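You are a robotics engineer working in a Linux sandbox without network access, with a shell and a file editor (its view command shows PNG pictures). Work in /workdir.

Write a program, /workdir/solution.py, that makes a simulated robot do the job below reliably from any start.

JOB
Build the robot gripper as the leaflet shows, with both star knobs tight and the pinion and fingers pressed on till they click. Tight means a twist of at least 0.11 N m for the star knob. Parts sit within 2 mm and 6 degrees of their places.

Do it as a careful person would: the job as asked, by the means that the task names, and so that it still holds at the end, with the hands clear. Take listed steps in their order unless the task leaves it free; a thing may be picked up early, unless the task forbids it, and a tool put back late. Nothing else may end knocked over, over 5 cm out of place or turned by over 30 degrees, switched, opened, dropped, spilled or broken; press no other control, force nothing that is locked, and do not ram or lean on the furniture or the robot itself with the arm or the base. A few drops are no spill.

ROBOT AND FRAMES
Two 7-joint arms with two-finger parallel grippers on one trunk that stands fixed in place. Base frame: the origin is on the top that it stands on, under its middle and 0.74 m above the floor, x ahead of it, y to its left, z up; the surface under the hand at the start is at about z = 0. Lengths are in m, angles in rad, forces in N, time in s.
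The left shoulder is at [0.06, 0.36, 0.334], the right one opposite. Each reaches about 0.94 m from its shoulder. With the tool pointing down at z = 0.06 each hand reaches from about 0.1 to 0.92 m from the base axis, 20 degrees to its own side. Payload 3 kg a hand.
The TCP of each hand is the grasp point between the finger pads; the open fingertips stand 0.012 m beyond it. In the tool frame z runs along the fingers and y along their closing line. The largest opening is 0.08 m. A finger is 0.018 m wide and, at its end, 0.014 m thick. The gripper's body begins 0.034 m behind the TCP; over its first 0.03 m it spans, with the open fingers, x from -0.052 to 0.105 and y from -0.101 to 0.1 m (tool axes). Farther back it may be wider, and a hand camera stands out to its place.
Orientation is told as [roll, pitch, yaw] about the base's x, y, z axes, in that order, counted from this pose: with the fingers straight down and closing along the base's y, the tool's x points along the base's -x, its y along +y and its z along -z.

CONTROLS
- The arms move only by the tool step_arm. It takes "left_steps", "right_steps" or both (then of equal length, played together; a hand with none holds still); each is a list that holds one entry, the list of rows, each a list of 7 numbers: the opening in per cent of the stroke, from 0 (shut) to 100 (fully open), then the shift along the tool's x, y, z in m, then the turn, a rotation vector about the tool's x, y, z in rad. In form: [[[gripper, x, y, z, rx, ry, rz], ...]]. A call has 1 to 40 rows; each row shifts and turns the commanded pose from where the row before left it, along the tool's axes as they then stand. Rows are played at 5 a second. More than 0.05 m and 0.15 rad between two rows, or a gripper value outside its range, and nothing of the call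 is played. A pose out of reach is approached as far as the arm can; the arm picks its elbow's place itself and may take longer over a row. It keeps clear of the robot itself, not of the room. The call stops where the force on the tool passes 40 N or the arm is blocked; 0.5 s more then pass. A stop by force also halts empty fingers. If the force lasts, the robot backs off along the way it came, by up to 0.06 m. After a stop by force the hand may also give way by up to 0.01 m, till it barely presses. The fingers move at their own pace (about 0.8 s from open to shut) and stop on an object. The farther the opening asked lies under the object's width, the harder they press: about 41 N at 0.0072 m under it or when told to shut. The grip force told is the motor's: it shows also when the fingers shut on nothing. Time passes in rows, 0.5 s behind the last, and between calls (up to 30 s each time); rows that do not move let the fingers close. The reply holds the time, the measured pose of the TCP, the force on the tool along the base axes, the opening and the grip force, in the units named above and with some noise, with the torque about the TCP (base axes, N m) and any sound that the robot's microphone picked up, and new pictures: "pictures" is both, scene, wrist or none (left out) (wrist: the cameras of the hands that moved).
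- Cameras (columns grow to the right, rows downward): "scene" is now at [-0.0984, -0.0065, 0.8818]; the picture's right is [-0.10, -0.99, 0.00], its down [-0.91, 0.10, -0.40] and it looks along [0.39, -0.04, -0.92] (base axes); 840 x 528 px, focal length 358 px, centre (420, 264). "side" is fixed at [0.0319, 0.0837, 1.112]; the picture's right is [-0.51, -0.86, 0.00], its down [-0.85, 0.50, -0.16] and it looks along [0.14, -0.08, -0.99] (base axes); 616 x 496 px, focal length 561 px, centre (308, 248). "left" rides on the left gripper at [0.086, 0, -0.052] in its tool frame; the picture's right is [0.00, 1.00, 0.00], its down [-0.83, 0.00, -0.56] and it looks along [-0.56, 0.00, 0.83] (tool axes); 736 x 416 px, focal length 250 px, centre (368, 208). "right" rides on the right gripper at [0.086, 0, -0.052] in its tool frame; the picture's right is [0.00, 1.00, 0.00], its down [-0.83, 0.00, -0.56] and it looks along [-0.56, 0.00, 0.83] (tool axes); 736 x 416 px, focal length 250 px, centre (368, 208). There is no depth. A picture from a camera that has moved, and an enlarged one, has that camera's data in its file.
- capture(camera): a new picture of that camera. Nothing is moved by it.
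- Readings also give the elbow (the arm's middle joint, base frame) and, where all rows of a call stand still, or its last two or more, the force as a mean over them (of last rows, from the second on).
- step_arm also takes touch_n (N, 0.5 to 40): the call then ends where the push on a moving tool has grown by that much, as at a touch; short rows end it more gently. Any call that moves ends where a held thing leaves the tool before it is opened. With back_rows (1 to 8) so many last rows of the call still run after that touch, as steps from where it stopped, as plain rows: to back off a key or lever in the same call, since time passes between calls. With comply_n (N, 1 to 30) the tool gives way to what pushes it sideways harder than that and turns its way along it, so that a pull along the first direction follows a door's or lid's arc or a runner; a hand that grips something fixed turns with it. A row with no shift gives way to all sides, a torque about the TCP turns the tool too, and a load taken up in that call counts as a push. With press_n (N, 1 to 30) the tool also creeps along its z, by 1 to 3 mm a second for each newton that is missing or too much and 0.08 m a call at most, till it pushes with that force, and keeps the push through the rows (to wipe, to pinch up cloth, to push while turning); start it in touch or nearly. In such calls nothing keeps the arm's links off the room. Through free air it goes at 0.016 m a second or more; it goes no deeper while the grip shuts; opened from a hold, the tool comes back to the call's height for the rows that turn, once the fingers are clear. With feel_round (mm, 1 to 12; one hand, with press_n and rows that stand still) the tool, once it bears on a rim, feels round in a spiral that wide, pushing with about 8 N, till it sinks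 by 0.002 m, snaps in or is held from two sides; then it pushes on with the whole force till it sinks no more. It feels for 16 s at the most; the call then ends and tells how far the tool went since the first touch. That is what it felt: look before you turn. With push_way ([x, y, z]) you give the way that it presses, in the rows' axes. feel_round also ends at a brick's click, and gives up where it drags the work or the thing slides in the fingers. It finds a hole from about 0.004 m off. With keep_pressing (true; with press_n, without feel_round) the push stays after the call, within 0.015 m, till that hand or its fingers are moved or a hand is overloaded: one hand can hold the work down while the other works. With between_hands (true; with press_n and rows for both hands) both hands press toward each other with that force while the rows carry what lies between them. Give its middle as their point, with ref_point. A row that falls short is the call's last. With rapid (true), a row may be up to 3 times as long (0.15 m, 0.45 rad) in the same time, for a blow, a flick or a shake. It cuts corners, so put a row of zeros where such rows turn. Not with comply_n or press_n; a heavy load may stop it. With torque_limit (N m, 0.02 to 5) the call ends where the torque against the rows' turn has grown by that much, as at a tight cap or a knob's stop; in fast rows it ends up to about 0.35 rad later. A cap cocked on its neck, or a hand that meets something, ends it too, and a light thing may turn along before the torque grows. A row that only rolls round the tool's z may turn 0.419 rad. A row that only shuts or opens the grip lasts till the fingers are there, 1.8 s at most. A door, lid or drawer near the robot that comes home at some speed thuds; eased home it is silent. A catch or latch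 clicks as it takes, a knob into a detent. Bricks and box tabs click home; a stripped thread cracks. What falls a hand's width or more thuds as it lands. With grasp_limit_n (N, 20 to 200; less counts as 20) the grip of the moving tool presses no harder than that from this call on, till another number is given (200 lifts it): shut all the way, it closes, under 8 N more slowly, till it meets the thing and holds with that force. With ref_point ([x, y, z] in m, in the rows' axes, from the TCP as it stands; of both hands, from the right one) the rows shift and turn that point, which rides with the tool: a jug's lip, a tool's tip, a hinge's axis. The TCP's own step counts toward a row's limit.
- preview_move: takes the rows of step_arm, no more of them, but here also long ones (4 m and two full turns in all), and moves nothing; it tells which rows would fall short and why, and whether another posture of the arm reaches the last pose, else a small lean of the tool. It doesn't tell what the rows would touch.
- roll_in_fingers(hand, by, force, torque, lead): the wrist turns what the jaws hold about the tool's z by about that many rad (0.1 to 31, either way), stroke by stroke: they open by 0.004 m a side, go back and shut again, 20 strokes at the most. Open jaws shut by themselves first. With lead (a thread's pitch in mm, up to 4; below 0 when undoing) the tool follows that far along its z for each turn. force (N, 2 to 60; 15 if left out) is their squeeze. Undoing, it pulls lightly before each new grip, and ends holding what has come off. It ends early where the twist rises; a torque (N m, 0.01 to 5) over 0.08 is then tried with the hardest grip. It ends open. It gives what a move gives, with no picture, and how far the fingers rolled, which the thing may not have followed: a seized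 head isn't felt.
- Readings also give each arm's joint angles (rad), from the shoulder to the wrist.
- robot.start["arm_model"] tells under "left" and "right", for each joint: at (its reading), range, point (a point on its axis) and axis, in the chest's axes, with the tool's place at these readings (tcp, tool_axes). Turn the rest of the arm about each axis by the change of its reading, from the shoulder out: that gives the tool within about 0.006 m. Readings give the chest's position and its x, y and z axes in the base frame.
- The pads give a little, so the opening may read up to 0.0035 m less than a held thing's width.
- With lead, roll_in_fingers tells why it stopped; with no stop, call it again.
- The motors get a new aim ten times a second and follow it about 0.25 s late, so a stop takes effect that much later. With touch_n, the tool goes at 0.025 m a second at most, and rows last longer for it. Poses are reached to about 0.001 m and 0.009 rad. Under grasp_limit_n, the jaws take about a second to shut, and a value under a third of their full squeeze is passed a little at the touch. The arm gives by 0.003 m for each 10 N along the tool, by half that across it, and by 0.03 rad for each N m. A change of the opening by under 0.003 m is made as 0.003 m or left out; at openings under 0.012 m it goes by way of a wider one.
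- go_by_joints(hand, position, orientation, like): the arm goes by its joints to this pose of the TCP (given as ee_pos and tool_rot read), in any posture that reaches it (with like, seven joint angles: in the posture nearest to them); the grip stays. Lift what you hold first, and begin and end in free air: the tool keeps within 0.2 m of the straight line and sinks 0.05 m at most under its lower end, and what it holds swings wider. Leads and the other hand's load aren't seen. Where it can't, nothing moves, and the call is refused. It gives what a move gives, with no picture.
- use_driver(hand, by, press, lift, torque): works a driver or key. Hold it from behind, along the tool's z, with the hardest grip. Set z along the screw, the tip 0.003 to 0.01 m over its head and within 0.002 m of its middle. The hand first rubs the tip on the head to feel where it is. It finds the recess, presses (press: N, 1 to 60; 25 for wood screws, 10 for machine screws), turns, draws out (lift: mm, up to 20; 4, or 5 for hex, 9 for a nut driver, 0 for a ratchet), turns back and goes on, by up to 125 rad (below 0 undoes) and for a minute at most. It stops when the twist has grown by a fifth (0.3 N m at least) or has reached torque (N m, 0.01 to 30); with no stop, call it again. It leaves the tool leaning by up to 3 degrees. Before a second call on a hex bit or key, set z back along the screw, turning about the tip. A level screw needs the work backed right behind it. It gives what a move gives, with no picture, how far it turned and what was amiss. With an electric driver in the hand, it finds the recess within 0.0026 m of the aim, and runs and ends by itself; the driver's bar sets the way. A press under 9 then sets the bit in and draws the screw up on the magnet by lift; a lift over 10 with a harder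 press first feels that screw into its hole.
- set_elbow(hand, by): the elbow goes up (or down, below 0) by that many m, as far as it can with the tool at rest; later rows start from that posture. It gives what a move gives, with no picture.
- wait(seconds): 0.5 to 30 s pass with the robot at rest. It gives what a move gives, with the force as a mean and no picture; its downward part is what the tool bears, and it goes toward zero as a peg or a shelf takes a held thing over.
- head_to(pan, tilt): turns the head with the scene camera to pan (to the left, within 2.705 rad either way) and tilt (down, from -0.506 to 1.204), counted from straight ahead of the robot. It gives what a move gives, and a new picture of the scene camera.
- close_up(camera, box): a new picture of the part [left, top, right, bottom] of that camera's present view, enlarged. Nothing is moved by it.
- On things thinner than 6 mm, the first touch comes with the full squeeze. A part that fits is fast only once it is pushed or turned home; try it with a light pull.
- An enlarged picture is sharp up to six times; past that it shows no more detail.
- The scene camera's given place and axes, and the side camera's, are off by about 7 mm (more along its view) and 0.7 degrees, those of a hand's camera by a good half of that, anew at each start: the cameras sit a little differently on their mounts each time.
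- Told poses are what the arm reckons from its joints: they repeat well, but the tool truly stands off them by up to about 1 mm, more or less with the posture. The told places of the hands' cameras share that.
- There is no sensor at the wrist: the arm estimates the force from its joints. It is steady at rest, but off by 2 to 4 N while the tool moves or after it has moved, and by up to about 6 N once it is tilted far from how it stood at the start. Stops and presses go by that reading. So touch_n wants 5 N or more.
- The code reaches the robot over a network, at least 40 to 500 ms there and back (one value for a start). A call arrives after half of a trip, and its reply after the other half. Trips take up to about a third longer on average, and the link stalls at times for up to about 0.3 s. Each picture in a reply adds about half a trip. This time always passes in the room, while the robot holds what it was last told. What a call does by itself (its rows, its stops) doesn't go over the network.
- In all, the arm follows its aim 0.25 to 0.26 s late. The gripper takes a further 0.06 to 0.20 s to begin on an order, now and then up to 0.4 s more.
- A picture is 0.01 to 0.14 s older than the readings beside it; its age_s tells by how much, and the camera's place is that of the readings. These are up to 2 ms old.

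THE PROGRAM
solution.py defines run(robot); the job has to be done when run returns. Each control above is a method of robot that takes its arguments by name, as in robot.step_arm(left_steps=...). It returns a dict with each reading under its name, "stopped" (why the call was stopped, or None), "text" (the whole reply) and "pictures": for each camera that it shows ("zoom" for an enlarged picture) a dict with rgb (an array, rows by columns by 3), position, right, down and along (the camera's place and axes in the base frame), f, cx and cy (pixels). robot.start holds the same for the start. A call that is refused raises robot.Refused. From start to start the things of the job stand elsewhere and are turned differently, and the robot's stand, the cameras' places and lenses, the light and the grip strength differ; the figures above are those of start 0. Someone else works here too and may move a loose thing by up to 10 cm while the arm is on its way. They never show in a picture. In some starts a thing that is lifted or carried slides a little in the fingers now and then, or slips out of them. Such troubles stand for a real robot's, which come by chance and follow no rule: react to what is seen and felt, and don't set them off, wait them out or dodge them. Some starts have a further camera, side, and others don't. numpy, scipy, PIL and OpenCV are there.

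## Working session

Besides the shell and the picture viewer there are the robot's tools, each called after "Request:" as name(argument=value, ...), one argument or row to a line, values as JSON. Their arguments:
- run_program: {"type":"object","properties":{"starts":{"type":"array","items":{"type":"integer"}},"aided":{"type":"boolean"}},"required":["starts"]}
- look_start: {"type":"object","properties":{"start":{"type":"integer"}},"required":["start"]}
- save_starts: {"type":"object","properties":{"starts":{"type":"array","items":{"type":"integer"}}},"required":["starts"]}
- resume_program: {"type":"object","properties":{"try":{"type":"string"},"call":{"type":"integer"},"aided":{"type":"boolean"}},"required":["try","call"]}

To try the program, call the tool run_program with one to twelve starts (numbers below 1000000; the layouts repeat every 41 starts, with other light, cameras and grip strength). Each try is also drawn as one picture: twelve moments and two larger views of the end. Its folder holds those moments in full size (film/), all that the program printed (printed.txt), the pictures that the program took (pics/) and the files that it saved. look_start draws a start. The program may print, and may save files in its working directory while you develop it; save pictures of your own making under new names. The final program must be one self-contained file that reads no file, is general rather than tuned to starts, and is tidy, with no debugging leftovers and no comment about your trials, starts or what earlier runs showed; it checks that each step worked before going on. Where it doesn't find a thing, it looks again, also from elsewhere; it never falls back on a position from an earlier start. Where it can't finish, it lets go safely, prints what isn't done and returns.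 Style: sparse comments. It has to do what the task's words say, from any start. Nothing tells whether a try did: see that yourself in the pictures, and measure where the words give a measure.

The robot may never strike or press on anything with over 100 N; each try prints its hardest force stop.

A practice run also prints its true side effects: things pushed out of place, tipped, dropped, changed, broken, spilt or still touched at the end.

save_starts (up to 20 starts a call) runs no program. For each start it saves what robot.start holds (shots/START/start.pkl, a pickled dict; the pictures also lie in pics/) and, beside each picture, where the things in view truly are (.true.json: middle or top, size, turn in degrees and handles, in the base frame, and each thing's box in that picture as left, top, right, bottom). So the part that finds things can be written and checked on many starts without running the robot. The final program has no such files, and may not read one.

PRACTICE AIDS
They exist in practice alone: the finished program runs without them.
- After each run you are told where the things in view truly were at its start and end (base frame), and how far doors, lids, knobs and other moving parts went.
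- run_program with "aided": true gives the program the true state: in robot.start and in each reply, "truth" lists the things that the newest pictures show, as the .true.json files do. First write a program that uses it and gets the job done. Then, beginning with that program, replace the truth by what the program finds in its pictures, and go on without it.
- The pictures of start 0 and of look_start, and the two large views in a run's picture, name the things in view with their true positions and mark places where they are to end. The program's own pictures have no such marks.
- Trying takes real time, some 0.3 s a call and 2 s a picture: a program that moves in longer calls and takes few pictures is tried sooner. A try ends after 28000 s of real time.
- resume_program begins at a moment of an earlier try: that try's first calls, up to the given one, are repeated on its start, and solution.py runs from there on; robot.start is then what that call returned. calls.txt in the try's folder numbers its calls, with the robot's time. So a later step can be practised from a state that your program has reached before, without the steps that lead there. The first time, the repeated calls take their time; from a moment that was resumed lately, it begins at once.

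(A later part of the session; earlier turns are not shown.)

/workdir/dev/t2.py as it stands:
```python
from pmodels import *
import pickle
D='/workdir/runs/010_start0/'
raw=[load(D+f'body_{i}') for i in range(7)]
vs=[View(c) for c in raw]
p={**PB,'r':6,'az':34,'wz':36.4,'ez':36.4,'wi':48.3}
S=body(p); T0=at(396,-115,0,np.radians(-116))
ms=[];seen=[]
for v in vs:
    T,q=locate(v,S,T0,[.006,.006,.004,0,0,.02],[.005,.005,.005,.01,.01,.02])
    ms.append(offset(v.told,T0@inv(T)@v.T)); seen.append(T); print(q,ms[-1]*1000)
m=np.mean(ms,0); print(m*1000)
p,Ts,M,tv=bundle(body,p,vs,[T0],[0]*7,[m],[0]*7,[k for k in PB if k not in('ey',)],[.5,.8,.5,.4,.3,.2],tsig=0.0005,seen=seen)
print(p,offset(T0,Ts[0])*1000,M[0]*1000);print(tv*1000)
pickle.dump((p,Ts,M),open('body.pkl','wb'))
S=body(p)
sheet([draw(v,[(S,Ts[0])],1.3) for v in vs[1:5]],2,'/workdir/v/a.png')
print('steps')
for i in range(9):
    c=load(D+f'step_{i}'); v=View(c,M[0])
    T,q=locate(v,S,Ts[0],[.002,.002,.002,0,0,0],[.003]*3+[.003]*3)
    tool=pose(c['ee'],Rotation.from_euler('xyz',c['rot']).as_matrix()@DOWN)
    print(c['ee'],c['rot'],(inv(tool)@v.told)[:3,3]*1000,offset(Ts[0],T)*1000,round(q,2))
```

```bash
cd /workdir; cat src/10_shape.py src/20_fit.py; cat dev/hooks.py dev/xdrop.py
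```

```text
# ---------------------------------------------------------------- part models

def rect(x0, x1, y0, y1, z, r=0.0, n=4):
    if not r:
        return np.array([[x1, y1, z], [x0, y1, z], [x0, y0, z], [x1, y0, z]], float)
    hubs = rect(x0 + r, x1 - r, y0 + r, y1 - r, z)
    arcs = [(k + np.linspace(0, 1, n + 1)) * PI / 2 for k in range(4)]
    return np.vstack([c + r * np.c_[np.cos(a), np.sin(a), 0 * a] for c, a in zip(hubs, arcs)])


def block(x0, x1, y0, y1, z0, z1, bevel=0.0, r=0.0):
    """Rings of a box whose top edge is bevelled inward (outward below 0, as at a hole's mouth)."""
    rings = [rect(x0, x1, y0, y1, z0, r), rect(x0, x1, y0, y1, z1 - abs(bevel), r)]
    if bevel:
        rings.append(rect(x0 + bevel, x1 - bevel, y0 + bevel, y1 - bevel, z1, r and max(r - bevel, 0.3)))
    return rings


def lathe(x, y, profile, n=32):
    a = np.arange(n) * 2 * PI / n
    return [np.c_[x + r * np.cos(a), y + r * np.sin(a), z + 0 * a] for r, z in profile]


def planes(points):
    return np.unique(np.round(ConvexHull(points).equations, 7), axis=0)


def span(hull, P, D):
    """Where the rays P + t D enter and leave a convex hull."""
    gap = P @ hull[:, :3].T + hull[:, 3]
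    rate = D @ hull[:, :3].T
    rate[np.abs(rate) < 1e-9] = 1e-9
    t = -gap / rate
    return np.where(rate < 0, t, -np.inf).max(1), np.where(rate > 0, t, np.inf).min(1)


class Shape:
    """A part as lofted solids and holes, with sample points along its edges."""

    def __init__(self, spacing=1.0):
        self.spacing, self.lumps, self.solids, self.holes, self.rows = spacing * MM, [], [], [], []

    def add(self, rings, hole=False, solid=True, mute=(), ribs=True, frame=None):
        V = np.array(rings) * MM
        W = np.roll(V, -1, 1)
        side = unit(np.cross(W[:-1] - V[:-1] + W[1:] - V[1:], V[1:] - V[:-1] + W[1:] - W[:-1]))
        cap = np.broadcast_to(UP, V[:1].shape)
        faces = np.concatenate([-cap, -side if hole else side, cap])
        edges = [(V[k], W[k], faces[k], faces[k + 1]) for k in range(len(V)) if k not in mute]
        if ribs:
            edges += [(V[k - 1], V[k], np.roll(faces[k], 1, 0), faces[k]) for k in range(1, len(V))]
        F = np.eye(4) if frame is None else frame
        corners = put(F, V.reshape(-1, 3))
        if hole:
            self.holes.append(planes(corners))
        else:
            self.lumps.append(corners)
            self.solids += [(corners, planes(corners))] * solid
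        for group in edges:
            for a, b, n1, n2 in zip(*group):
                n = max(1, round(dist(a, b) / self.spacing))
                for t in (np.arange(n) + 0.5) / n:
                    self.rows.append(np.r_[put(F, a + t * (b - a)), F[:3, :3] @ unit(b - a), F[:3, :3] @ n1,
                                           F[:3, :3] @ n2, dist(a, b) / n / MM, len(self.holes) * hole])
        return self

    def done(self):
        A = self.rows = np.array(self.rows)
        self.P, self.tangent, self.n1, self.n2 = A[:, 0:3], A[:, 3:6], A[:, 6:9], A[:, 9:12]
        self.length, self.hole = A[:, 12], A[:, 13]
        self.crease = (self.n1 * self.n2).sum(1) < 0.85
        self.corners = np.vstack(self.lumps)
        self.low, self.high = self.corners.min(0), self.corners.max(0)
        self.middle = (self.low + self.high) / 2
        self.radius = dist(self.high, self.low) / 2
        return self

    def hides(self, P, eye):
        D = unit(eye - P)
        hidden = np.zeros(len(P), bool)
        for corners, hull in self.solids:
            hub = corners.mean(0)
            near = np.linalg.norm(np.cross(hub - P, D), axis=1) < np.linalg.norm(corners - hub, axis=1).max()
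            near &= ~hidden
            enter, leave = span(hull + [0, 0, 0, 0.03 * MM], P[near], D[near])
            hidden[near] = leave > np.maximum(enter, 0.05 * MM)
        return hidden

    def outline(self, T, eye, others=()):
        """Indices of the samples that can be seen from eye."""
        e = put(inv(T), eye)
        f1, f2 = ((e - self.P) * self.n1).sum(1) > 0, ((e - self.P) * self.n2).sum(1) > 0
        idx = np.flatnonzero((f1 ^ f2) | (self.crease & f1 & f2))
        P = self.P[idx]
        for k, hull in enumerate(self.holes):
            inside = self.hole[idx] == k + 1
            D = unit(e - P[inside])
            P[inside] += D * np.clip(span(hull - [0, 0, 0, 0.01 * MM], P[inside], D)[1], 0, 0.05)[:, None]
        seen = ~self.hides(P, e)
        for shape, S in others:
            seen[seen] = ~shape.hides(put(inv(S) @ T, P[seen]), put(inv(S), eye))
        return idx[seen]


def merged(members):
    """One shape from several (shape, frame)."""
    whole = Shape()
    for shape, T in members:
        rows = shape.rows.copy()
        rows[:, :12] = (rows[:, :12].reshape(-1, 3) @ T[:3, :3].T).reshape(-1, 12)
        rows[:, :3] += T[:3, 3]
        rows[:, 13] += (shape.hole > 0) * len(whole.holes)
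        whole.rows += list(rows)
        whole.lumps += [put(T, corners) for corners in shape.lumps]
        whole.solids += [(put(T, corners), hull @ inv(T)) for corners, hull in shape.solids]
        whole.holes += [hull @ inv(T) for hull in shape.holes]
    return whole.done()


# ---------------------------------------------------------------- fitting models to pictures

class View:
    """A picture, its camera's true pose (x right, y down, z along) and the shapes that screen things in it."""

    def __init__(self, picture, mount=np.zeros(6), tool=None, screens=()):
        self.rgb, self.tool, self.screens, self.maps = picture["rgb"], tool, list(screens), {}
        self.told = pose(picture["position"], Rotation.from_matrix(
            np.c_[picture["right"], picture["down"], picture["along"]]).as_matrix())
        self.f, self.c = picture["f"], np.array([picture["cx"], picture["cy"]]) - 0.5
        self.size = np.array(self.rgb.shape[1::-1])
        self.lab = cv2.cvtColor(cv2.GaussianBlur(self.rgb.astype(np.float32) / 255, (0, 0), 0.9), cv2.COLOR_RGB2LAB)
        self.remount(mount)
        self.slack = 0.03

    def remount(self, mount):
        self.T = nudge(self.told, mount)
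        self.eye = self.T[:3, 3]

    def project(self, P):
        Q = (np.asarray(P) - self.eye) @ self.T[:3, :3]
        return self.c + self.f * Q[..., :2] / np.maximum(Q[..., 2:], 1e-3)

    def ground(self, uv, z=0.0):
        """Where the rays through these pixels meet the height z."""
        q = (np.asarray(uv, float) - self.c) / self.f
        D = q[..., :1] * self.T[:3, 0] + q[..., 1:] * self.T[:3, 1] + self.T[:3, 2]
        return self.eye + D * (z - self.eye[2]) / np.minimum(D[..., 2:], -1e-3)

    def scale(self, P):
        """Pixels per metre at P."""
        return self.f / np.maximum((np.asarray(P) - self.eye) @ self.T[:3, 2], 1e-3)

    def shows(self, uv, margin=0.0):
        return ((uv > margin) & (uv < self.size - 1 - margin)).all(-1)

    def edges(self, shape, T, margin=4):
        """The model's visible samples: index, pixel, direction across the edge and weight."""
        idx = shape.outline(T, self.eye, self.screens)
        P = put(T, shape.P[idx])
        uv = self.project(P)
        along = self.project(P + 1e-4 * shape.tangent[idx] @ T[:3, :3].T) - uv
        weight = shape.length[idx] * np.minimum(1, np.linalg.norm(along, axis=1) / (1e-4 * self.scale(P)))
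        keep = self.shows(uv, margin)
        return idx[keep], uv[keep], (unit(along)[:, ::-1] * [1, -1])[keep], weight[keep]


class Match:
    """The picture edges found within reach of a model's edges."""

    def __init__(self, view, shape, T, reach):
        idx, uv, normal, weight = view.edges(shape, T)
        self.view, self.total, self.px = view, weight.sum(), float(view.scale(put(T, shape.middle)))
        window = max(reach * self.px, 1.5)
        s = np.arange(-math.ceil(window) - 2, math.ceil(window) + 2.1, 0.5)
        strength = np.zeros((len(idx), len(s) - 2))
        if len(idx):
            line = uv[:, None] + s[:, None] * normal[:, None]
            side = (normal[:, ::-1] * [1, -1])[:, None]
            colour = sum(cv2.remap(view.lab, (line + k * side).astype(np.float32), None, cv2.INTER_CUBIC,
                                   borderMode=cv2.BORDER_REPLICATE) for k in (-1.5, 0, 1.5)) / 3
            strength = np.linalg.norm(colour[:, 2:] - colour[:, :-2], axis=2)
        a, b, c, s = strength[:, :-2], strength[:, 1:-1], strength[:, 2:], s[2:-2]
        merit = np.where((b >= a) & (b > c) & (np.abs(s) <= window + 0.5), b / (b + 2) * np.exp(-(s / window) ** 2), 0)
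        rows, k = np.arange(len(idx)), merit.argmax(1)
        a, b, c = a[rows, k], b[rows, k], c[rows, k]
        shift = s[k] + 0.25 * (a - c) / np.minimum(a - 2 * b + c, -1e-6)
        ok = (merit[rows, k] > 0) & (b > 0.45)
        self.idx, self.P, self.normal = idx[ok], shape.P[idx[ok]], normal[ok]
        self.level = ((uv * normal).sum(1) + shift)[ok]
        self.weight = (weight * b ** 2 / (b ** 2 + 1))[ok]

    def errors(self, T):
        return ((self.view.project(put(T, self.P)) * self.normal).sum(1) - self.level) / self.px

    def support(self, T, tolerance=0.15 * MM):
        return float(self.weight @ np.exp(-(self.errors(T) / max(tolerance, 0.8 / self.px)) ** 2))


def solve(errors, weight, x, sigma, tolerance, rounds=3):
    """Robust least squares, with x held near 0 by a prior of that sigma."""
    free = np.flatnonzero(sigma)
    for _ in range(rounds):
        e = errors(x)
        J = np.stack([(errors(x + 1e-6 * (np.arange(len(x)) == i)) - e) / 1e-6 for i in free], 1)
        w = weight / (1 + (e / tolerance) ** 2) ** 2 / (0.25 * MM) ** 2
        prior = 1 / np.asarray(sigma)[free] ** 2
        x = x.copy()
        x[free] -= np.linalg.solve(J.T * w @ J + np.diag(prior), J.T @ (w * e) + prior * x[free])
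    return x


def refine(views, shape, T0, sigma, start=None, reaches=(0.9, 0.5, 0.3, 0.2)):
    """The pose near T0 that best fits the edges, and the share of the model's edges that it explains."""
    x = np.zeros(6) if start is None else offset(T0, start) * (np.asarray(sigma) > 0)
    for reach in np.array(reaches) * MM:
        found = [Match(v, shape, nudge(T0, x), reach) for v in views]
        weight = np.concatenate([m.weight for m in found])
        if len(weight) < 10:
            return T0, 0.0
        tolerance = max(reach * 0.6, 0.7 / min(m.px for m in found))
        x = solve(lambda y: np.concatenate([m.errors(nudge(T0, y)) for m in found]), weight, x, sigma, tolerance)
    T = nudge(T0, x)
    return T, sum(m.support(T) for m in found) / sum(m.total for m in found)


def edge_maps(view, grain, P):
    """Edge strength in 8 directions, on a copy of the picture with pixels of about that grain."""
    k = min(1.0, 1.2 ** -round(math.log(grain * float(view.scale(P)), 1.2)))
    if k not in view.maps:
        lab = cv2.resize(view.lab, None, fx=k, fy=k, interpolation=cv2.INTER_AREA)
        gx, gy = cv2.Sobel(lab, -1, 1, 0) / 8, cv2.Sobel(lab, -1, 0, 1) / 8
        xx, xy, yy = (np.einsum("ijk,ijk->ij", a, b) for a, b in ((gx, gx), (gx, gy), (gy, gy)))
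        raw = np.sqrt(np.abs([xx * math.cos(a) ** 2 + xy * math.sin(2 * a) + yy * math.sin(a) ** 2
                              for a in np.arange(8) * PI / 8]))
        net = np.maximum(raw - 0.7 * np.roll(raw, 4, 0), 0)
        view.maps[k] = np.pad(net / (net + 2.5), ((0, 0), (1, 1), (1, 1)))
    return view.maps[k], k


def sweep(view, shape, T0, ranges, grain, keep):
    """Tries a grid of nudges of T0 and gives the best few distinct poses."""
    idx, uv, normal, weight = view.edges(shape, T0, margin=-20)
    if len(idx) < 10:
        return []
    pick = np.searchsorted(np.cumsum(weight), (np.arange(260) + 0.5) / 260 * weight.sum())
    P, uv, normal = shape.P[idx[pick]], uv[pick], normal[pick]
    maps, k = edge_maps(view, grain, put(T0, shape.middle))
    J = np.stack([view.project(put(nudge(T0, d), P)) - uv for d in np.eye(6) * 1e-4]) * 1e4 * k
    steps = 1.5 / np.maximum(np.sqrt((J ** 2).sum(2).mean(1)), 1e-6)
    axes = [np.linspace(-r, r, 2 * math.ceil(r / s) + 1) for r, s in zip(ranges, steps)]
    grid = np.stack(np.meshgrid(*axes, indexing="ij"), -1).reshape(-1, 6).astype(np.float32)
    way = np.round(np.arctan2(normal[:, 1], normal[:, 0]) * 8 / PI).astype(int) % 8
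    base, J = ((uv + 0.5) * k + 1).astype(np.float32), J.astype(np.float32)
    score = np.concatenate([
        maps[way, np.clip((base[:, 1] + g @ J[..., 1]).astype(np.int32), 0, maps.shape[1] - 1),
             np.clip((base[:, 0] + g @ J[..., 0]).astype(np.int32), 0, maps.shape[2] - 1)].mean(1)
        for g in np.array_split(grid, len(grid) // 2000 + 1)])
    best = []
    while len(best) < keep and score.max() > (0.8 * best[0][0] if best else 0):
        i = score.argmax()
        best.append((score[i], nudge(T0, grid[i].astype(float))))
        score[(np.abs(grid - grid[i]) <= 1.6 * steps).all(1)] = 0
    return [T for _, T in best]


def locate(view, shape, T0, ranges, sigma, grain=0.5 * MM, keep=3):
    fits = [refine([view], shape, T0, sigma, T) for T in sweep(view, shape, T0, ranges, grain, keep)]
    return max(fits, key=lambda f: f[1], default=(T0, 0.0))


def hand_eye(views, shape, T0):
    """A camera's error of mounting, and the pose of a thing on the table that it saw from several sides."""
    def errors(x):
        return np.concatenate([m.errors(m.view.T @ inv(nudge(m.view.told, x[6:])) @ nudge(T0, x[:6])) for m in found])

    x, sigma = np.zeros(12), [0.05, 0.05, 0, 0, 0, 0.3] + [0.005] * 3 + [0.01] * 3
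    for reach, lean, enough in ((0.018, 0.01, 2), (0.003, 0.003, 3), (0.002, 0.003, 3)):
        found = []
        for view in views:
            view.remount(x[6:])
            T = nudge(T0, x[:6])
            for r in (reach, 0.002):
                T, quality = locate(view, shape, T, (r, r, 0.7 * r, 0, 0, 3.5 * r), (0.02, 0.02, 0.01, lean, lean, 0.1),
                                    max(r / 15, 0.5 * MM))
            note("  calibration view", round(quality, 2), np.round(offset(nudge(T0, x[:6]), T) * 1000, 1))  #DEV
            if quality > 0.45:
                found.append(Match(view, shape, T, 0.2 * MM))
        if len(found) < enough:
            return None
        for tolerance in (0.05, 0.003, 0.001):
            x = solve(errors, np.concatenate([m.weight for m in found]) / 20, x, sigma, tolerance)
        note("  mount", np.round(x[6:] * 1000, 2), "residual", np.round(np.median(np.abs(errors(x))) * 1000, 3))  #DEV
    return (x[6:], nudge(T0, x[:6])) if np.median(np.abs(errors(x))) < 0.5 * MM else None


import os, pickle, time as _time, json as _json
np.set_printoptions(precision=3, suppress=True, linewidth=200)
_LOG = open("log.txt", "w") if not os.path.exists("/workdir/dev/OFFLINE_" + str(os.getpid())) else None
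_S = {"calls": 0, "t": 0.0, "pic": 0, "cap": 1600, "truth": []}


def note(*a):
    line = " ".join(str(x) for x in a)
    if _LOG:
        _LOG.write(f"[{_S['calls']} t{_S['t']:.0f}] {line}\n"); _LOG.flush()


def say(*a):
    note(*a); print(f"[{_S['calls']}]", *a)


def trace(control, arguments, reply):
    _S["calls"] += 1
    if _S["calls"] > _S["cap"]: raise SystemError("too many calls")
    _S["t"] = reply.get("time", _S["t"])
    if reply.get("truth"): _S["truth"] = reply["truth"]
    if control not in ("close_up", "capture"):
        extra = [l for l in reply["text"].splitlines() if not l.startswith(("left_", "right_", "time", "chest", "head pan", "left joints", "right joints"))]
        extra = " | ".join(extra)
        if extra.strip(): note("      >", control, {k: v for k, v in arguments.items() if not k.endswith("steps") and k not in ("like", "position", "orientation")}, extra[:500])


def snap(name, view, items):
    im = view.rgb[..., ::-1].copy()
    for k, (shape, T) in enumerate(items):
        idx, uv, n, w = view.edges(shape, T, margin=0)
        for p in uv[::2]:
            cv2.circle(im, (int(round(p[0] * 16)), int(round(p[1] * 16))), 12, [(0, 255, 0), (255, 0, 255), (255, 255, 0), (0, 255, 255)][k % 4], -1, cv2.LINE_AA, 4)
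    if view.tool is not None: im = im[::-1, ::-1]
    cv2.imwrite(f"s{_S['calls']:04d}_{name}.jpg", im, [cv2.IMWRITE_JPEG_QUALITY, 90])
    pickle.dump(dict(told=view.told, T=view.T, f=view.f, c=view.c, tool=view.tool, poses=[T for _, T in items]), open(f"s{_S['calls']:04d}_{name}.pkl", "wb"))
VERBOSE = False


def mm(x): return np.round(np.asarray(x) * 1000, 1)


def dump(job, name, left=None):
    state = dict(truth=_S["truth"], left=left, tone=job.tone, decoys=job.decoys, clicks=job.link.clicks - job.clicks,
                 things=[(t.kind, t.T, t.merit, t.source is not None, t.members, t is job.body) for t in job.things],
                 bulky=[(t.kind, t.T) for t in job.bulky], clutter=[(t.T, t.size) for t in job.clutter],
                 arms=[dict(mount=a.mount, calibrated=a.calibrated, opening=a.opening, gaps=a.gaps[-30:], aim=a.aim) for a in job.arms],
                 q=[a.q for a in job.arms], loads=[a.load and (a.load.kind, a.hold, tuple(a.grip)) for a in job.arms],
                 now={k: v for k, v in job.link.now.items() if k not in ("pictures", "truth")})
    pickle.dump(state, open(f"c{_S['calls']:04d}_{name.split()[-1]}.state", "wb"))


def restore(job, state):
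    class Source: slack = 0.012
    job.tone, job.decoys, job.things = state["tone"], state["decoys"], []
    for kind, T, merit, source, members, is_body in state["things"]:
        t = Thing(kind, T, merit, Source() if source else None); t.members = members; t.set_member(0, *members[0])
        job.things.append(t)
        if is_body: job.body = t
    job.bulky = [Bulky(k, (*T[:2, 3], heading(T))) for k, T in state["bulky"]]
    job.clutter = [Clutter(T, size) for T, size in state["clutter"]]
    for a, d in zip(job.arms, state["arms"]): vars(a).update(d)


STATE = None
def resumed(job, tasks):
    if not STATE: return tasks
    restore(job, STATE)
    return tasks[-STATE["left"]:]
def checkpoint(job, name, left): note("##", name); dump(job, name, left)
def tell(r):
    return " | ".join(l for l in r["text"].splitlines() if not l.startswith(("left_", "right_", "time", "chest", "head pan", "left joints", "right joints")))[:600]


def keep_sight(job, kind, view, quality, found):
    note("  sight", kind, round(quality, 2), [len(uv) for _, uv in found])
    im = view.rgb[..., ::-1].copy()
    for _, uv in found: im[uv[:, 1], uv[:, 0]] = (255, 0, 255)
    cv2.imwrite(f"s{_S['calls']:04d}_fallen_{kind}.jpg", im[::-1, ::-1])
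    pickle.dump(dict(rgb=view.rgb, told=view.told, T=view.T, f=view.f, c=view.c, tool=view.tool, truth=_S["truth"], tone=job.tone, kind=kind,
                     things=[(t.kind, t.T, t.members) for t in job.things]), open(f"s{_S['calls']:04d}_fallen.pkl", "wb"))
_line_up = Builder.line_up
_D = {"done": set(), "rng": None}
def _dropping(self, arm, n):
    if _D["rng"] is None:
        _D["rng"] = np.random.default_rng(int(abs(self.body.T[0, 3] * 1e6)))
        _D["plan"] = {k for k in (1, 2, 3, 4, 7, 8, 9, 10, 11, 12, 13) if _D["rng"].random() < (0.22 if k < 8 else 0.45)}
        say("drops", sorted(_D["plan"]))
    rng = _D["rng"]
    if n in _D["done"] or n not in _D["plan"]:
        return _line_up(self, arm, n)
    _D["done"].add(n)
    kind = STEPS[n].kind
    if rng.random() < 0.25:
        _line_up(self, arm, n)
        say("DROP over seat", kind)
    else:
        way = self.way_in(n, self.body.T, arm, arm.grip)
        self.engage(arm, way.q)
        here = put(inv(self.body.T), put(arm.T @ arm.hold, SHAPES[kind].middle))
        goal = np.array([rng.uniform(-0.045, 0.045), rng.uniform(-0.014, 0.014), here[2]])
        T = pose(self.body.T[:3, :3] @ (goal - here)) @ arm.aim @ at(yaw=rng.uniform(-0.3, 0.3))
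        arm.glide(T)
        low = put(arm.T @ arm.hold, SHAPES[kind].corners)[:, 2].min()
        arm.glide(lifted(arm.aim, min(0.03 + self.body.shape.high[2] * (n > 10) + 0.05 * (n <= 10) - low, 0) if n <= 10 else 0), 0.005, touch_n=8)
        say("DROP", kind, mm(goal))
    arm.load = None
    arm.jaws(arm.width + 0.012)
    arm.rise(0.03)
    raise Lost(f"the {kind} was dropped", kind, arm.T[:3, 3] * [1, 1, 0])
Builder.line_up = _dropping
```

```bash
cd /workdir; cat dev/mock.py; cat dev/allmock.sh; cat /tmp/t2.py; cat dev/lib.py dev/tr.py dev/ed.py; cat src/30_kin.py | head -70; cut -c1-200 src/35_balls.py
```

```text
"""Kinematic mock: vision returns the belief, the arms follow by IK. usage: mock.py [-v] layouts..."""
import sys, time, os
os.environ["OMP_NUM_THREADS"] = os.environ["OPENBLAS_NUM_THREADS"] = "1"
sys.path.insert(0, '/workdir/dev')
import lib
from tr import true_parts, things, start, NAMES
g = vars(lib)
globals().update({k: v for k, v in g.items() if not k.startswith('__')})
V = '-v' in sys.argv
EV = []
def ev(*a):
    line = " ".join(map(str, a))
    if line not in EV[-3:]: EV.append(line)
    if V: print(*a)
g['note'] = (lambda *a: print("   ", *a) if not str(a[0]).startswith(("   rows", "   swing")) else None) if V else (lambda *a: None)
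g['say'] = ev
g['_S'] = {"truth": []}
g['dump'] = lambda *a: None
g['resumed'] = lambda job, tasks: tasks
g['checkpoint'] = lambda job, name, left: ev("##", name) if V else None
g['print'] = ev


class Fake:
    class Refused(Exception): pass
    def __init__(self, s):
        st = start(s); self.pictures = st["pictures"]
        self.q = {h: SIGN[h] * np.array(st[h + "_joint angles"]) + ZERO[h] for h in HANDS}
        self.w = {h: 0.08 for h in HANDS}; self.expect = 0; self.t = 0; self.n = 0; self.short = 0
        self.aim = {h: chain(h, self.q[h])[7] for h in HANDS}
        self.start = dict(self.reply(), pictures=self.pictures)
    def reply(self, text="", stopped=None):
        self.n += 1
        if self.n > 1500: raise SystemError("too many calls")
        r = dict(text=text, stopped=stopped, time=self.t)
        for h in HANDS:
            T = chain(h, self.q[h])[7]
            r.update({h + "_ee_pos": T[:3, 3], h + "_tool_rot": Rotation.from_matrix(T[:3, :3] @ DOWN).as_euler("xyz"), h + "_grip_width": self.w[h],
                      h + "_joint angles": (self.q[h] - ZERO[h]) * SIGN[h], h + "_contact_force": np.zeros(3)})
        return r
    def ik(self, h, T):
        q = self.q[h]
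        f = postures(h, T, q7=np.clip(q[6] + np.linspace(-0.5, 0.5, 101), -2.85, 2.85), margin=0.0)
        if not len(f): return None
        b = f[np.linalg.norm(f - q, axis=1).argmin()]
        return b if dist(b, q) < 0.7 or apart(h, b, q) < 0.06 else None
    def step_arm(self, left_steps=None, right_steps=None, **o):
        h = "left" if left_steps else "right"; rows = (left_steps or right_steps)[0]
        assert 1 <= len(rows) <= 40
        short = False
        for r in rows:
            assert 0 <= r[0] <= 100 and dist(r[1:4]) <= 0.05 and dist(r[4:]) <= (0.419 if dist(r[1:6]) < 1e-9 else 0.15), r
            self.aim[h] = nudge(self.aim[h], np.array(r[1:]))
            q = self.ik(h, self.aim[h]) if dist(r[1:6]) > 1e-9 else self.q[h] + np.eye(7)[6] * r[6]
            if q is not None and abs(q[6]) > 2.87: q = None
            if q is None: short = True; self.short += 1; V and ev("  SHORT", h, np.round(self.aim[h][:3, 3], 3), np.round(self.q[h], 2))
            else: self.q[h] = q
            self.w[h] = r[0] * 0.0008 if r[0] > 0 else self.w[h] if self.w[h] <= self.expect + 1e-6 or self.held.get(h) else self.expect
            self.held[h] = r[0] == 0
            self.t += max(0.2, dist(r[1:4]) / 0.025 * ("touch_n" in o))
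        self.t += 0.8
        if short: self.aim[h] = chain(h, self.q[h])[7]
        return self.reply(("heard: snap" if "press_n" in o else "") + ("\nout of reach" if short else ""))
    held = {}
    def go_by_joints(self, hand, position, orientation, like):
        q = SIGN[hand] * np.array(like) + ZERO[hand]
        self.t += 1.5 + np.abs(q - self.q[hand]).max() * 1.0
        self.q[hand] = q; self.aim[hand] = chain(hand, q)[7]
        return self.reply()
    def roll_in_fingers(self, hand, by, **o):
        self.t += 3 * by; self.w[hand] = 0.027; self.held[hand] = False; self.rolls = getattr(self, "rolls", 0) + 1
        self.q[hand] = self.q[hand] + np.eye(7)[6] * by; self.aim[hand] = chain(hand, self.q[hand])[7]
        return self.reply("rose to the torque" if self.rolls % 4 == 0 or o["force"] > 20 else "")


class Blind:
    def __init__(self, tool): self.screens, self.tool = [], tool
def look(self, *a, **k): self.link.robot.t += 0.5; self.link.robot.n += 1; return Blind(self.T)
Arm.look = look
_shut = Arm.shut
def shut(self, width): self.link.robot.expect = width; return _shut(self, width)
Arm.shut = shut
g['triangulate'] = lambda steep, low, shape, T, spin: (T, 1.0)
g['slide'] = lambda view, shape, T, *a, **k: (T, 1.0)
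g['hand_eye'] = lambda views, shape, T: (np.zeros(6), T)
Job.glance = lambda *a, **k: None
Job.has_slid = lambda *a: False
def measure(self, view, n, ranges):
    kind, S = self.body.members[n]
    return (lifted(S, -1.0 * MM) if kind == "knob" and S[2, 3] > 0.0535 else S), 1.0
Job.measure = measure
def identify(self, arm, thing):
    thing.source, thing.merit = None, 1.0
    return arm.look()
Job.identify = identify
def search(self, kind, near=None): raise SystemError("search " + kind)
Job.search = search
Job.take_off = lambda *a: None
def survey(self):
    self.things, self.bulky, self.clutter = [], [], [Clutter(at(600), (0.44, 2.4, 0.29))]
    for arm in self.arms: arm.glide(pose((-0.04, 0, max(0.36 - arm.T[2, 3], 0))) @ arm.T)
    for arm in self.arms: self.park(arm)
    self.clutter = []
    populate(self, LAYOUT)
def populate(self, s):
    for kind, T in true_parts(s):
        self.things.append(Thing(kind, grounded(SHAPES[kind], T, RESTS[kind][0][2, 3]), 0.6, object()))
    for t in things(s):
        c, yaw = np.array(t["centre"]), math.radians(t["yaw"])
        if t["name"] == "leaflet":
            a = wrap(yaw + PI / 2, PI); self.bulky.append(Bulky("leaflet", (*(c[:2] - 0.0965 * np.array([math.cos(a), math.sin(a)])), a)))
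        elif "carton of" in t["name"]: self.bulky.append(Bulky("carton", (*c[:2], wrap(yaw, PI / 2))))
        elif t["name"] not in NAMES and t["foot_top_z"][1] > 0:
            self.clutter.append(Clutter(pose((*c[:2], 0), rz(yaw)), (*t["size"][:2], t["foot_top_z"][1])))
    ev("missing", [k for k, n in (("body",1),("servo",1),("pinion",1),("rack",2),("spacer",2),("cover",1),("knob",2),("finger",2),("tip",2)) if len(self.loose(k)) < n]) if len(self.things) < 14 else None
Job.survey = survey
_shift = Job.shift
def shift(self, thing, prospect):
    before = thing.T; t0 = time.process_time()
    r = _shift(self, thing, prospect)
    ev("shift", thing.kind, r, "up" if thing.T[2, 2] > before[2, 2] + 0.3 else "", np.round(thing.T[:2, 3], 2), f"{time.process_time() - t0:.0f}s")
    return r
Job.shift = shift

if __name__ == "__main__":
    for LAYOUT in [int(a) for a in sys.argv[1:] if a.isdigit()]:
        EV.clear(); Fake.held = {}; robot = Fake(LAYOUT); t0 = time.process_time()
        try: lib.run(robot)
        except SystemError as e: ev("ABORT", e)
        print(f"L{LAYOUT} calls {robot.n} t {robot.t:.0f} short {robot.short} cpu {time.process_time() - t0:.0f} |", " | ".join(e[:150] for e in EV[:30]) if not V else "", flush=True)
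cd /workdir
L=${@:-$(seq 0 40)}
echo $L | tr ' ' '\n' | timeout 1500 xargs -P2 -n1 python dev/mock.py > /tmp/m0.txt 2>&1
sort -V /tmp/m0.txt | sed 's/Not done.*//; s/shift finger True up/F/g; s/The gripper is built./OK/; s/site \[[^|]*None | //; s/shift //g; s/ True / /g; s/ *0.031//g; s/TROUBLE Trouble/!/g; s/\(\.[0-9][0-9]\)[0-9]\{5,\}/\1/g; s/  */ /g; s/Stopped, since.*/STOP/' | cut -c1-380
import sys,pickle,glob
sys.path.insert(0,'/workdir/dev')
import lib
from lib import *
from tr import things,start
for f in sorted(glob.glob('runs/032_start69/c*trouble.state'))[:14:3]:
    s=pickle.load(open(f,'rb')); q=s['q'][1]
    B=arm_balls('right',q,hand_balls(0.08))
    print(f[-20:],[round(float((b[:,0]+b[:,3]).max()),3) for b in B], np.round(chain('right',q)[7][:3,3],3))
for L in range(41):
    st=start(L); v=View(st['pictures']['scene']); tone=table_tone(v); m=colours(v,tone)
    xs=np.arange(0.4,1.0,0.004); out=[]
    for y in np.arange(-0.5,0.61,0.05):
        P=np.c_[xs,xs*0+y,xs*0]; uv=v.project(P); w=sample(m['wood'],uv); g=sample(m['grey'],uv)
        k=[i for i in range(3,len(xs)-8) if w[i-3:i].all() and g[i+1:i+8].all()]
        if k: out.append(round(xs[k[-1]],3))
    T=things(L)
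    print(L,[ (t['name'][:4],round(t['centre'][0],3)) for t in T if t['name'] in('leaflet',) or 'carton of or' in t['name']], np.percentile(out,(10,50,75,100)).round(3) if out else None,len(out))
import glob, sys
sys.path.insert(0,'/workdir/dev')
for _f in sorted(glob.glob('/workdir/src/[0-9]*.py')):
    exec(compile(open(_f).read(),_f,'exec'))
from util import load
def draw(view, items, scale=1.0, flip=True, others=None):
    im=cv2.resize(view.rgb[...,::-1].copy(),None,fx=scale,fy=scale,interpolation=cv2.INTER_CUBIC)
    for k,(shape,T) in enumerate(items):
        oth=[o for o in items if o[1] is not T] if others is None else others
        idx,uv,n,w=view.edges(shape,T,margin=0)
        for p in (uv+0.5)*scale-0.5:
            cv2.circle(im,(int(round(p[0]*16)),int(round(p[1]*16))),14,[(0,255,0),(255,0,255),(255,255,0),(0,255,255)][k%4],-1,cv2.LINE_AA,4)
    return im[::-1,::-1].copy() if flip else im
def sheet(ims,cols,out):
    h=max(i.shape[0] for i in ims); w=max(i.shape[1] for i in ims)
    M=np.zeros(((len(ims)+cols-1)//cols*h,cols*w,3),np.uint8)
    for k,i in enumerate(ims): M[k//cols*h:k//cols*h+i.shape[0],k%cols*w:k%cols*w+i.shape[1]]=i
    cv2.imwrite(out,M)
np.set_printoptions(precision=3,suppress=True,linewidth=160)
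def note(*a): print(*a)
def snap(*a,**k): pass
import pickle, json
def snapview(path):
    """View from a snap's pkl + the raw picture (found by camera pose)."""
    d=pickle.load(open(path,'rb')); import os
    for f in glob.glob(os.path.dirname(path)+'/pics/*.json'):
        if f.endswith('true.json'): continue
        c=json.load(open(f))
        if abs(c['f']-d['f'])<0.06 and dist(c['position'],d['told'][:3,3])<1.5e-4 and abs(c['cx']-0.5-d['c'][0])<0.6 and abs(c['cy']-0.5-d['c'][1])<0.6:
            v=View(load(f[:-5]),offset(d['told'],d['T']),d['tool']); return v,d['poses']
VERBOSE=False
def mm(x): return np.round(np.asarray(x) * 1000, 1)
def say(*a): print(*a)
def trace(*a): pass
from lib import *
sys.path.insert(0,'/workdir')
from truth import things, start
NAMES = {"gripper body": "body", "servo": "servo", "slotted cover": "cover", "toothed rack": "rack", "spacer": "spacer",
         "finger tip": "tip", "pinion": "pinion", "star knob": "knob", "gripper finger": "finger"}
def true_parts(s):
    out=[]
    for t in things(s%41):
        c, yaw = np.array(t["centre"]), math.radians(t["yaw"])
        if t["name"] in NAMES:
            kind = NAMES[t["name"]]; R = rz(yaw)
            if kind == "finger" and t["tilt"] > 45: R = rz(yaw) @ turn((0, math.radians(t["tilt"]), 0))
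            T = pose(c - R @ SHAPES[kind].middle, R)
            if t["tilt"] < 5: T[2, 3] = 0.012 * (kind == "cover")
            out.append((kind,T))
    return out
def sub(f,a,b):
    f='/workdir/'+f; s=open(f).read(); assert s.count(a)==1,(f,s.count(a),a); open(f,'w').write(s.replace(a,b))
def cut(f,a,b,new=''):
    """replaces from the start of a up to (not including) b"""
    f='/workdir/'+f; s=open(f).read(); assert s.count(a)==1,(f,s.count(a),a); i=s.index(a); j=s.index(b,i+1) if b else len(s)
    open(f,'w').write(s[:i]+new+s[j:])

# ---------------------------------------------------------------- the arms

DH = [(0, 0.334, 0), (0, 0, -PI / 2), (0, 0.316, PI / 2), (0.0825, 0, PI / 2),
      (-0.0825, 0.384, -PI / 2), (0, 0, PI / 2), (0.088, 0, PI / 2)]
FLANGE = {"left": at(z=207.2, yaw=-3 * PI / 4), "right": at(z=207.2, yaw=3 * PI / 4)}
FOOT = {"left": np.array([0.06, 0.36, 0.0]), "right": np.array([0.06, -0.36, 0.0])}
SIGN = {"left": np.array([-1, 1, -1, -1, -1, -1, -1]), "right": np.array([1, 1, 1, -1, 1, -1, 1])}
ZERO = {"left": np.array([0, 0, 0, 0, 0, PI, -PI / 4]), "right": np.array([0, 0, 0, 0, 0, PI, PI / 4])}
LOW = np.array([-2.862, -1.728, -2.862, -3.037, -2.862, 0.018, -2.862])
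HIGH = np.array([2.862, 1.728, 2.862, -0.105, 2.862, 3.717, 2.862])
FULL_STROKE = 3.2


def joint_frame(k, q):
    a, d, alpha = DH[k]
    c, s, ca, sa = np.cos(q), np.sin(q), math.cos(alpha), math.sin(alpha)
    T = np.zeros(np.shape(q) + (4, 4))
    T[..., 0, 0], T[..., 0, 1], T[..., 0, 3] = c, -s, a
    T[..., 1, 0], T[..., 1, 1], T[..., 1, 2], T[..., 1, 3] = s * ca, c * ca, -sa, -sa * d
    T[..., 2, 0], T[..., 2, 1], T[..., 2, 2], T[..., 2, 3] = s * sa, c * sa, ca, ca * d
    T[..., 3, 3] = 1
    return T


def chain(hand, Q):
    """The frames of links 1 to 7 and of the tool, for postures Q."""
    frames = [pose(FOOT[hand])]
    for k in range(7):
        frames.append(frames[-1] @ joint_frame(k, np.asarray(Q)[..., k]))
    return frames[1:] + [frames[-1] @ FLANGE[hand]]


def postures(hand, T, q7=np.linspace(-2.8, 2.8, 113), margin=0.03):
    """All postures that reach the tool pose T, one family member for each angle of the last joint."""
    T6 = T @ inv(FLANGE[hand]) @ np.linalg.inv(joint_frame(6, q7))
    w = T6[:, :3, 3] - FOOT[hand] - [0, 0, DH[0][1]]
    upper, fore = math.hypot(0.316, 0.0825), math.hypot(0.384, 0.0825)
    with np.errstate(invalid="ignore"):
        q4 = np.arccos((upper ** 2 + fore ** 2 - (w ** 2).sum(1)) / (2 * upper * fore))
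        q4 -= PI + math.atan2(0.0825, 0.316) + math.atan2(0.0825, 0.384)
        # The shoulder as seen from links 5 and 6.
        sx = 0.0825 - 0.0825 * np.cos(q4) - 0.316 * np.sin(q4)
        sz = -0.384 - 0.316 * np.cos(q4) + 0.0825 * np.sin(q4)
        v = -np.einsum("nji,nj->ni", T6[:, :3, :3], w)
        q5 = np.arcsin(v[:, 2] / sx)
    found = []
    for a5 in (q5, wrap(PI - q5)):
        q6 = (np.arctan2(sz, sx * np.cos(a5)) - np.arctan2(v[:, 1], v[:, 0]) + 1) % (2 * PI) - 1
        R3 = (T6[:, :3, :3] @ np.swapaxes(joint_frame(3, q4) @ joint_frame(4, a5) @ joint_frame(5, q6), 1, 2)[:, :3, :3])
        for s in (1, -1):
            q1 = np.arctan2(s * R3[:, 1, 2], s * R3[:, 0, 2])
            q3 = np.arctan2(s * R3[:, 2, 1], -s * R3[:, 2, 0])
            found.append(np.c_[q1, s * np.arccos(np.clip(R3[:, 2, 2], -1, 1)), q3, q4, a5, q6, q7])
    Q = np.vstack(found)
    return Q[((Q > LOW + margin) & (Q < HIGH - margin)).all(1)]


def apart(hand, a, b):
    """How far the joints stand apart in two postures, at the most."""
    return np.linalg.norm((np.array(chain(hand, a)) - chain(hand, b))[:, :3, 3], axis=1).max()


def nearest(hand, T, q):
    """The posture for T that is most like q, in a list that is empty if there is none."""
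    family = postures(hand, T)
    return list(family[np.argsort(np.linalg.norm(family - q, axis=1))[:1]])



def beads(n, a, b, r):
    return [(*p, r) for p in np.linspace(a, b, n)]


LINKS = [np.array(b) * MM for b in (
    beads(3, (0, 0, -170), (0, 0, -60), 58) + beads(2, (0, 0, 0), (0, -70, 0), 61),
    beads(2, (0, 0, 0), (0, 0, 70), 61) + beads(3, (0, -60, 0), (0, -170, 0), 59),
    beads(2, (0, 0, -100), (30, 20, -50), 60) + beads(2, (82, 0, 0), (82, 55, 0), 58),
    beads(2, (0, 0, 0), (0, 0, 55), 58) + beads(2, (-55, 50, 20), (-82, 100, 0), 60),
    beads(2, (0, 0, -225), (0, 35, -185), 57) + beads(4, (0, 72, -145), (0, 92, -50), 38)
    + beads(2, (0, 25, 0), (0, 75, 0), 56),
    beads(2, (0, 0, 5), (44, 8, 8), 53) + beads(2, (88, -12, 0), (88, 36, 0), 48),
    [(0, 0, 75, 48), (42, 42, 82, 32), (-42, -42, 82, 32)])]
LINK_BALLS = {"right": LINKS,
              "left": [b * ([1, 1, -1, 1] if k % 2 else [1, -1, 1, 1]) for k, b in enumerate(LINKS)]}
PALM_BALLS = np.array(beads(11, (0, -84, -52), (0, 84, -52), 19) + beads(8, (0, -80, -76), (0, 80, -76), 24)
                      + beads(6, (0, -74, -98), (0, 74, -98), 29)
                      + beads(2, (-41, 0, -55), (-41, 0, -74), 19) + [(92, 0, -70, 23), (62, 0, -92, 22), (38, 0, -104, 22)]) * MM
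JAW_BALLS = np.array([(x, y, 8, 4) for x in (-5.3, 0, 5.3) for y in (3.8, 10.2)]
                     + [(-2.5, 7.5, 0, 7.5), (2.5, 7.5, 0, 7.5), (0, 15, -11, 9.5), (0, 19, -25, 11)]) * MM
# The room that the robot keeps free around each arm's foot.
BASE_BALLS = {hand: np.array([(62, y, z, 99) for z in (20, 65, 107)] + [(-10, y, 40, 110)]) * MM
              for hand, y in zip(HANDS, (354.5, -354.5))}


def carried(T, balls):
    """Balls (x, y, z, r) that ride with the frames T, in the base frame."""
    P = balls[:, :3] @ np.swapaxes(T[..., :3, :3], -1, -2) + T[..., None, :3, 3]
    return np.concatenate([P, np.broadcast_to(balls[:, 3:], P.shape[:-1] + (1,))], -1)


def hand_balls(opening):
    jaw = JAW_BALLS + [0, opening / 2, 0, 0]
    return np.vstack([PALM_BALLS, jaw, jaw * [1, -1, 1, 1]])


def arm_balls(hand, Q, tool):
    return [carried(F, b) for F, b in zip(chain(hand, Q), LINK_BALLS[hand] + [tool])]
```

```bash
cd /workdir; python /tmp/t2.py 2>&1 | cut -c1-170; sed -n 1,40p truth.py
```

```text
/c0043_trouble.state [0.121, 0.13, 0.175, 0.294, 0.562, 0.644, 0.607, 0.597] [ 0.514 -0.402  0.379]
/c0046_trouble.state [0.121, 0.128, 0.183, 0.306, 0.57, 0.656, 0.621, 0.611] [ 0.531 -0.375  0.378]
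/c0049_trouble.state [0.121, 0.128, 0.183, 0.306, 0.57, 0.656, 0.621, 0.611] [ 0.531 -0.375  0.378]
/c0052_trouble.state [0.121, 0.128, 0.183, 0.306, 0.57, 0.656, 0.621, 0.611] [ 0.531 -0.375  0.378]
/c0055_trouble.state [0.121, 0.128, 0.183, 0.306, 0.57, 0.656, 0.621, 0.611] [ 0.531 -0.375  0.378]
0 [('leaf', 0.612), ('cart', 0.46)] [0.52  0.724 0.744 0.748] 21
1 [('leaf', 0.624), ('cart', 0.46)] [0.522 0.536 0.732 0.736] 17
2 [('leaf', 0.605)] [0.504 0.62  0.724 0.724] 14
3 [('leaf', 0.532), ('leaf', 0.509)] [0.424 0.612 0.612 0.612] 15
4 [('leaf', 0.624), ('cart', 0.46)] [0.508 0.704 0.708 0.712] 21
5 [('leaf', 0.624), ('cart', 0.46)] [0.532 0.734 0.739 0.74 ] 22
6 [('cart', 0.41), ('leaf', 0.539)] [0.428 0.456 0.668 0.672] 18
7 [('leaf', 0.629), ('cart', 0.46)] [0.516 0.532 0.728 0.732] 20
8 [('leaf', 0.623)] [0.528 0.732 0.74  0.744] 21
9 [('leaf', 0.577)] [0.495 0.692 0.696 0.708] 19
10 [('cart', 0.46), ('leaf', 0.611)] [0.503 0.712 0.716 0.72 ] 19
11 [('leaf', 0.624)] [0.519 0.704 0.708 0.724] 19
12 [('leaf', 0.631)] [0.548 0.74  0.744 0.752] 21
13 [('leaf', 0.582)] [0.488 0.614 0.684 0.684] 18
14 [('leaf', 0.582), ('cart', 0.41)] [0.473 0.652 0.664 0.676] 20
15 [('leaf', 0.577)] [0.476 0.672 0.68  0.68 ] 21
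16 [('leaf', 0.613), ('cart', 0.46)] [0.52  0.732 0.736 0.736] 17
17 [('leaf', 0.615), ('cart', 0.46)] [0.496 0.504 0.708 0.712] 19
18 [('leaf', 0.587), ('cart', 0.46)] [0.492 0.732 0.732 0.74 ] 22
19 [('leaf', 0.624)] [0.508 0.704 0.712 0.716] 20
20 [('leaf', 0.615)] [0.54  0.756 0.76  0.768] 21
21 [('cart', 0.46), ('leaf', 0.635)] [0.516 0.7   0.704 0.708] 17
22 [('leaf', 0.575), ('cart', 0.41)] [0.48  0.684 0.688 0.692] 19
23 [('leaf', 0.62), ('cart', 0.46)] [0.535 0.74  0.752 0.756] 19
24 [('leaf', 0.589)] [0.487 0.72  0.728 0.732] 19
25 [('leaf', 0.625), ('cart', 0.46)] [0.504 0.7   0.704 0.708] 21
26 [('cart', 0.46), ('leaf', 0.624)] [0.508 0.624 0.72  0.724] 21
27 [('leaf', 0.624)] [0.532 0.738 0.74  0.744] 22
28 [('leaf', 0.533), ('leaf', 0.508)] [0.412 0.596 0.6   0.604] 17
29 [('leaf', 0.614)] [0.508 0.684 0.724 0.724] 21
30 [('cart', 0.46), ('leaf', 0.615)] [0.5   0.712 0.716 0.732] 21
31 [('leaf', 0.626), ('cart', 0.46)] [0.54  0.64  0.752 0.756] 21
32 [('leaf', 0.624)] [0.512 0.704 0.72  0.728] 21
33 [('leaf', 0.608)] [0.516 0.734 0.74  0.744] 20
34 [('leaf', 0.627)] [0.536 0.736 0.74  0.748] 22
35 [('leaf', 0.634), ('cart', 0.46)] [0.564 0.76  0.764 0.772] 22
36 [('leaf', 0.624)] [0.5   0.692 0.706 0.84 ] 19
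37 [('leaf', 0.564), ('cart', 0.41)] [0.464 0.668 0.676 0.68 ] 21
38 [('leaf', 0.581), ('cart', 0.46)] [0.47  0.716 0.72  0.724] 19
39 [('cart', 0.46)] [0.491 0.71  0.712 0.716] 18
40 [('leaf', 0.609), ('cart', 0.46)] [0.504 0.724 0.73  0.736] 19
import json, glob, pickle, numpy as np
def things(s):
    out=[]
    for f in sorted(glob.glob(f'/workdir/shots/{s}/pics/*.true.json')):
        for t in json.load(open(f))['things']:
            if not any(o['name']==t['name'] and o['centre']==t['centre'] for o in out): out.append(t)
    return out
def start(s): return pickle.load(open(f'/workdir/shots/{s}/start.pkl','rb'))
```

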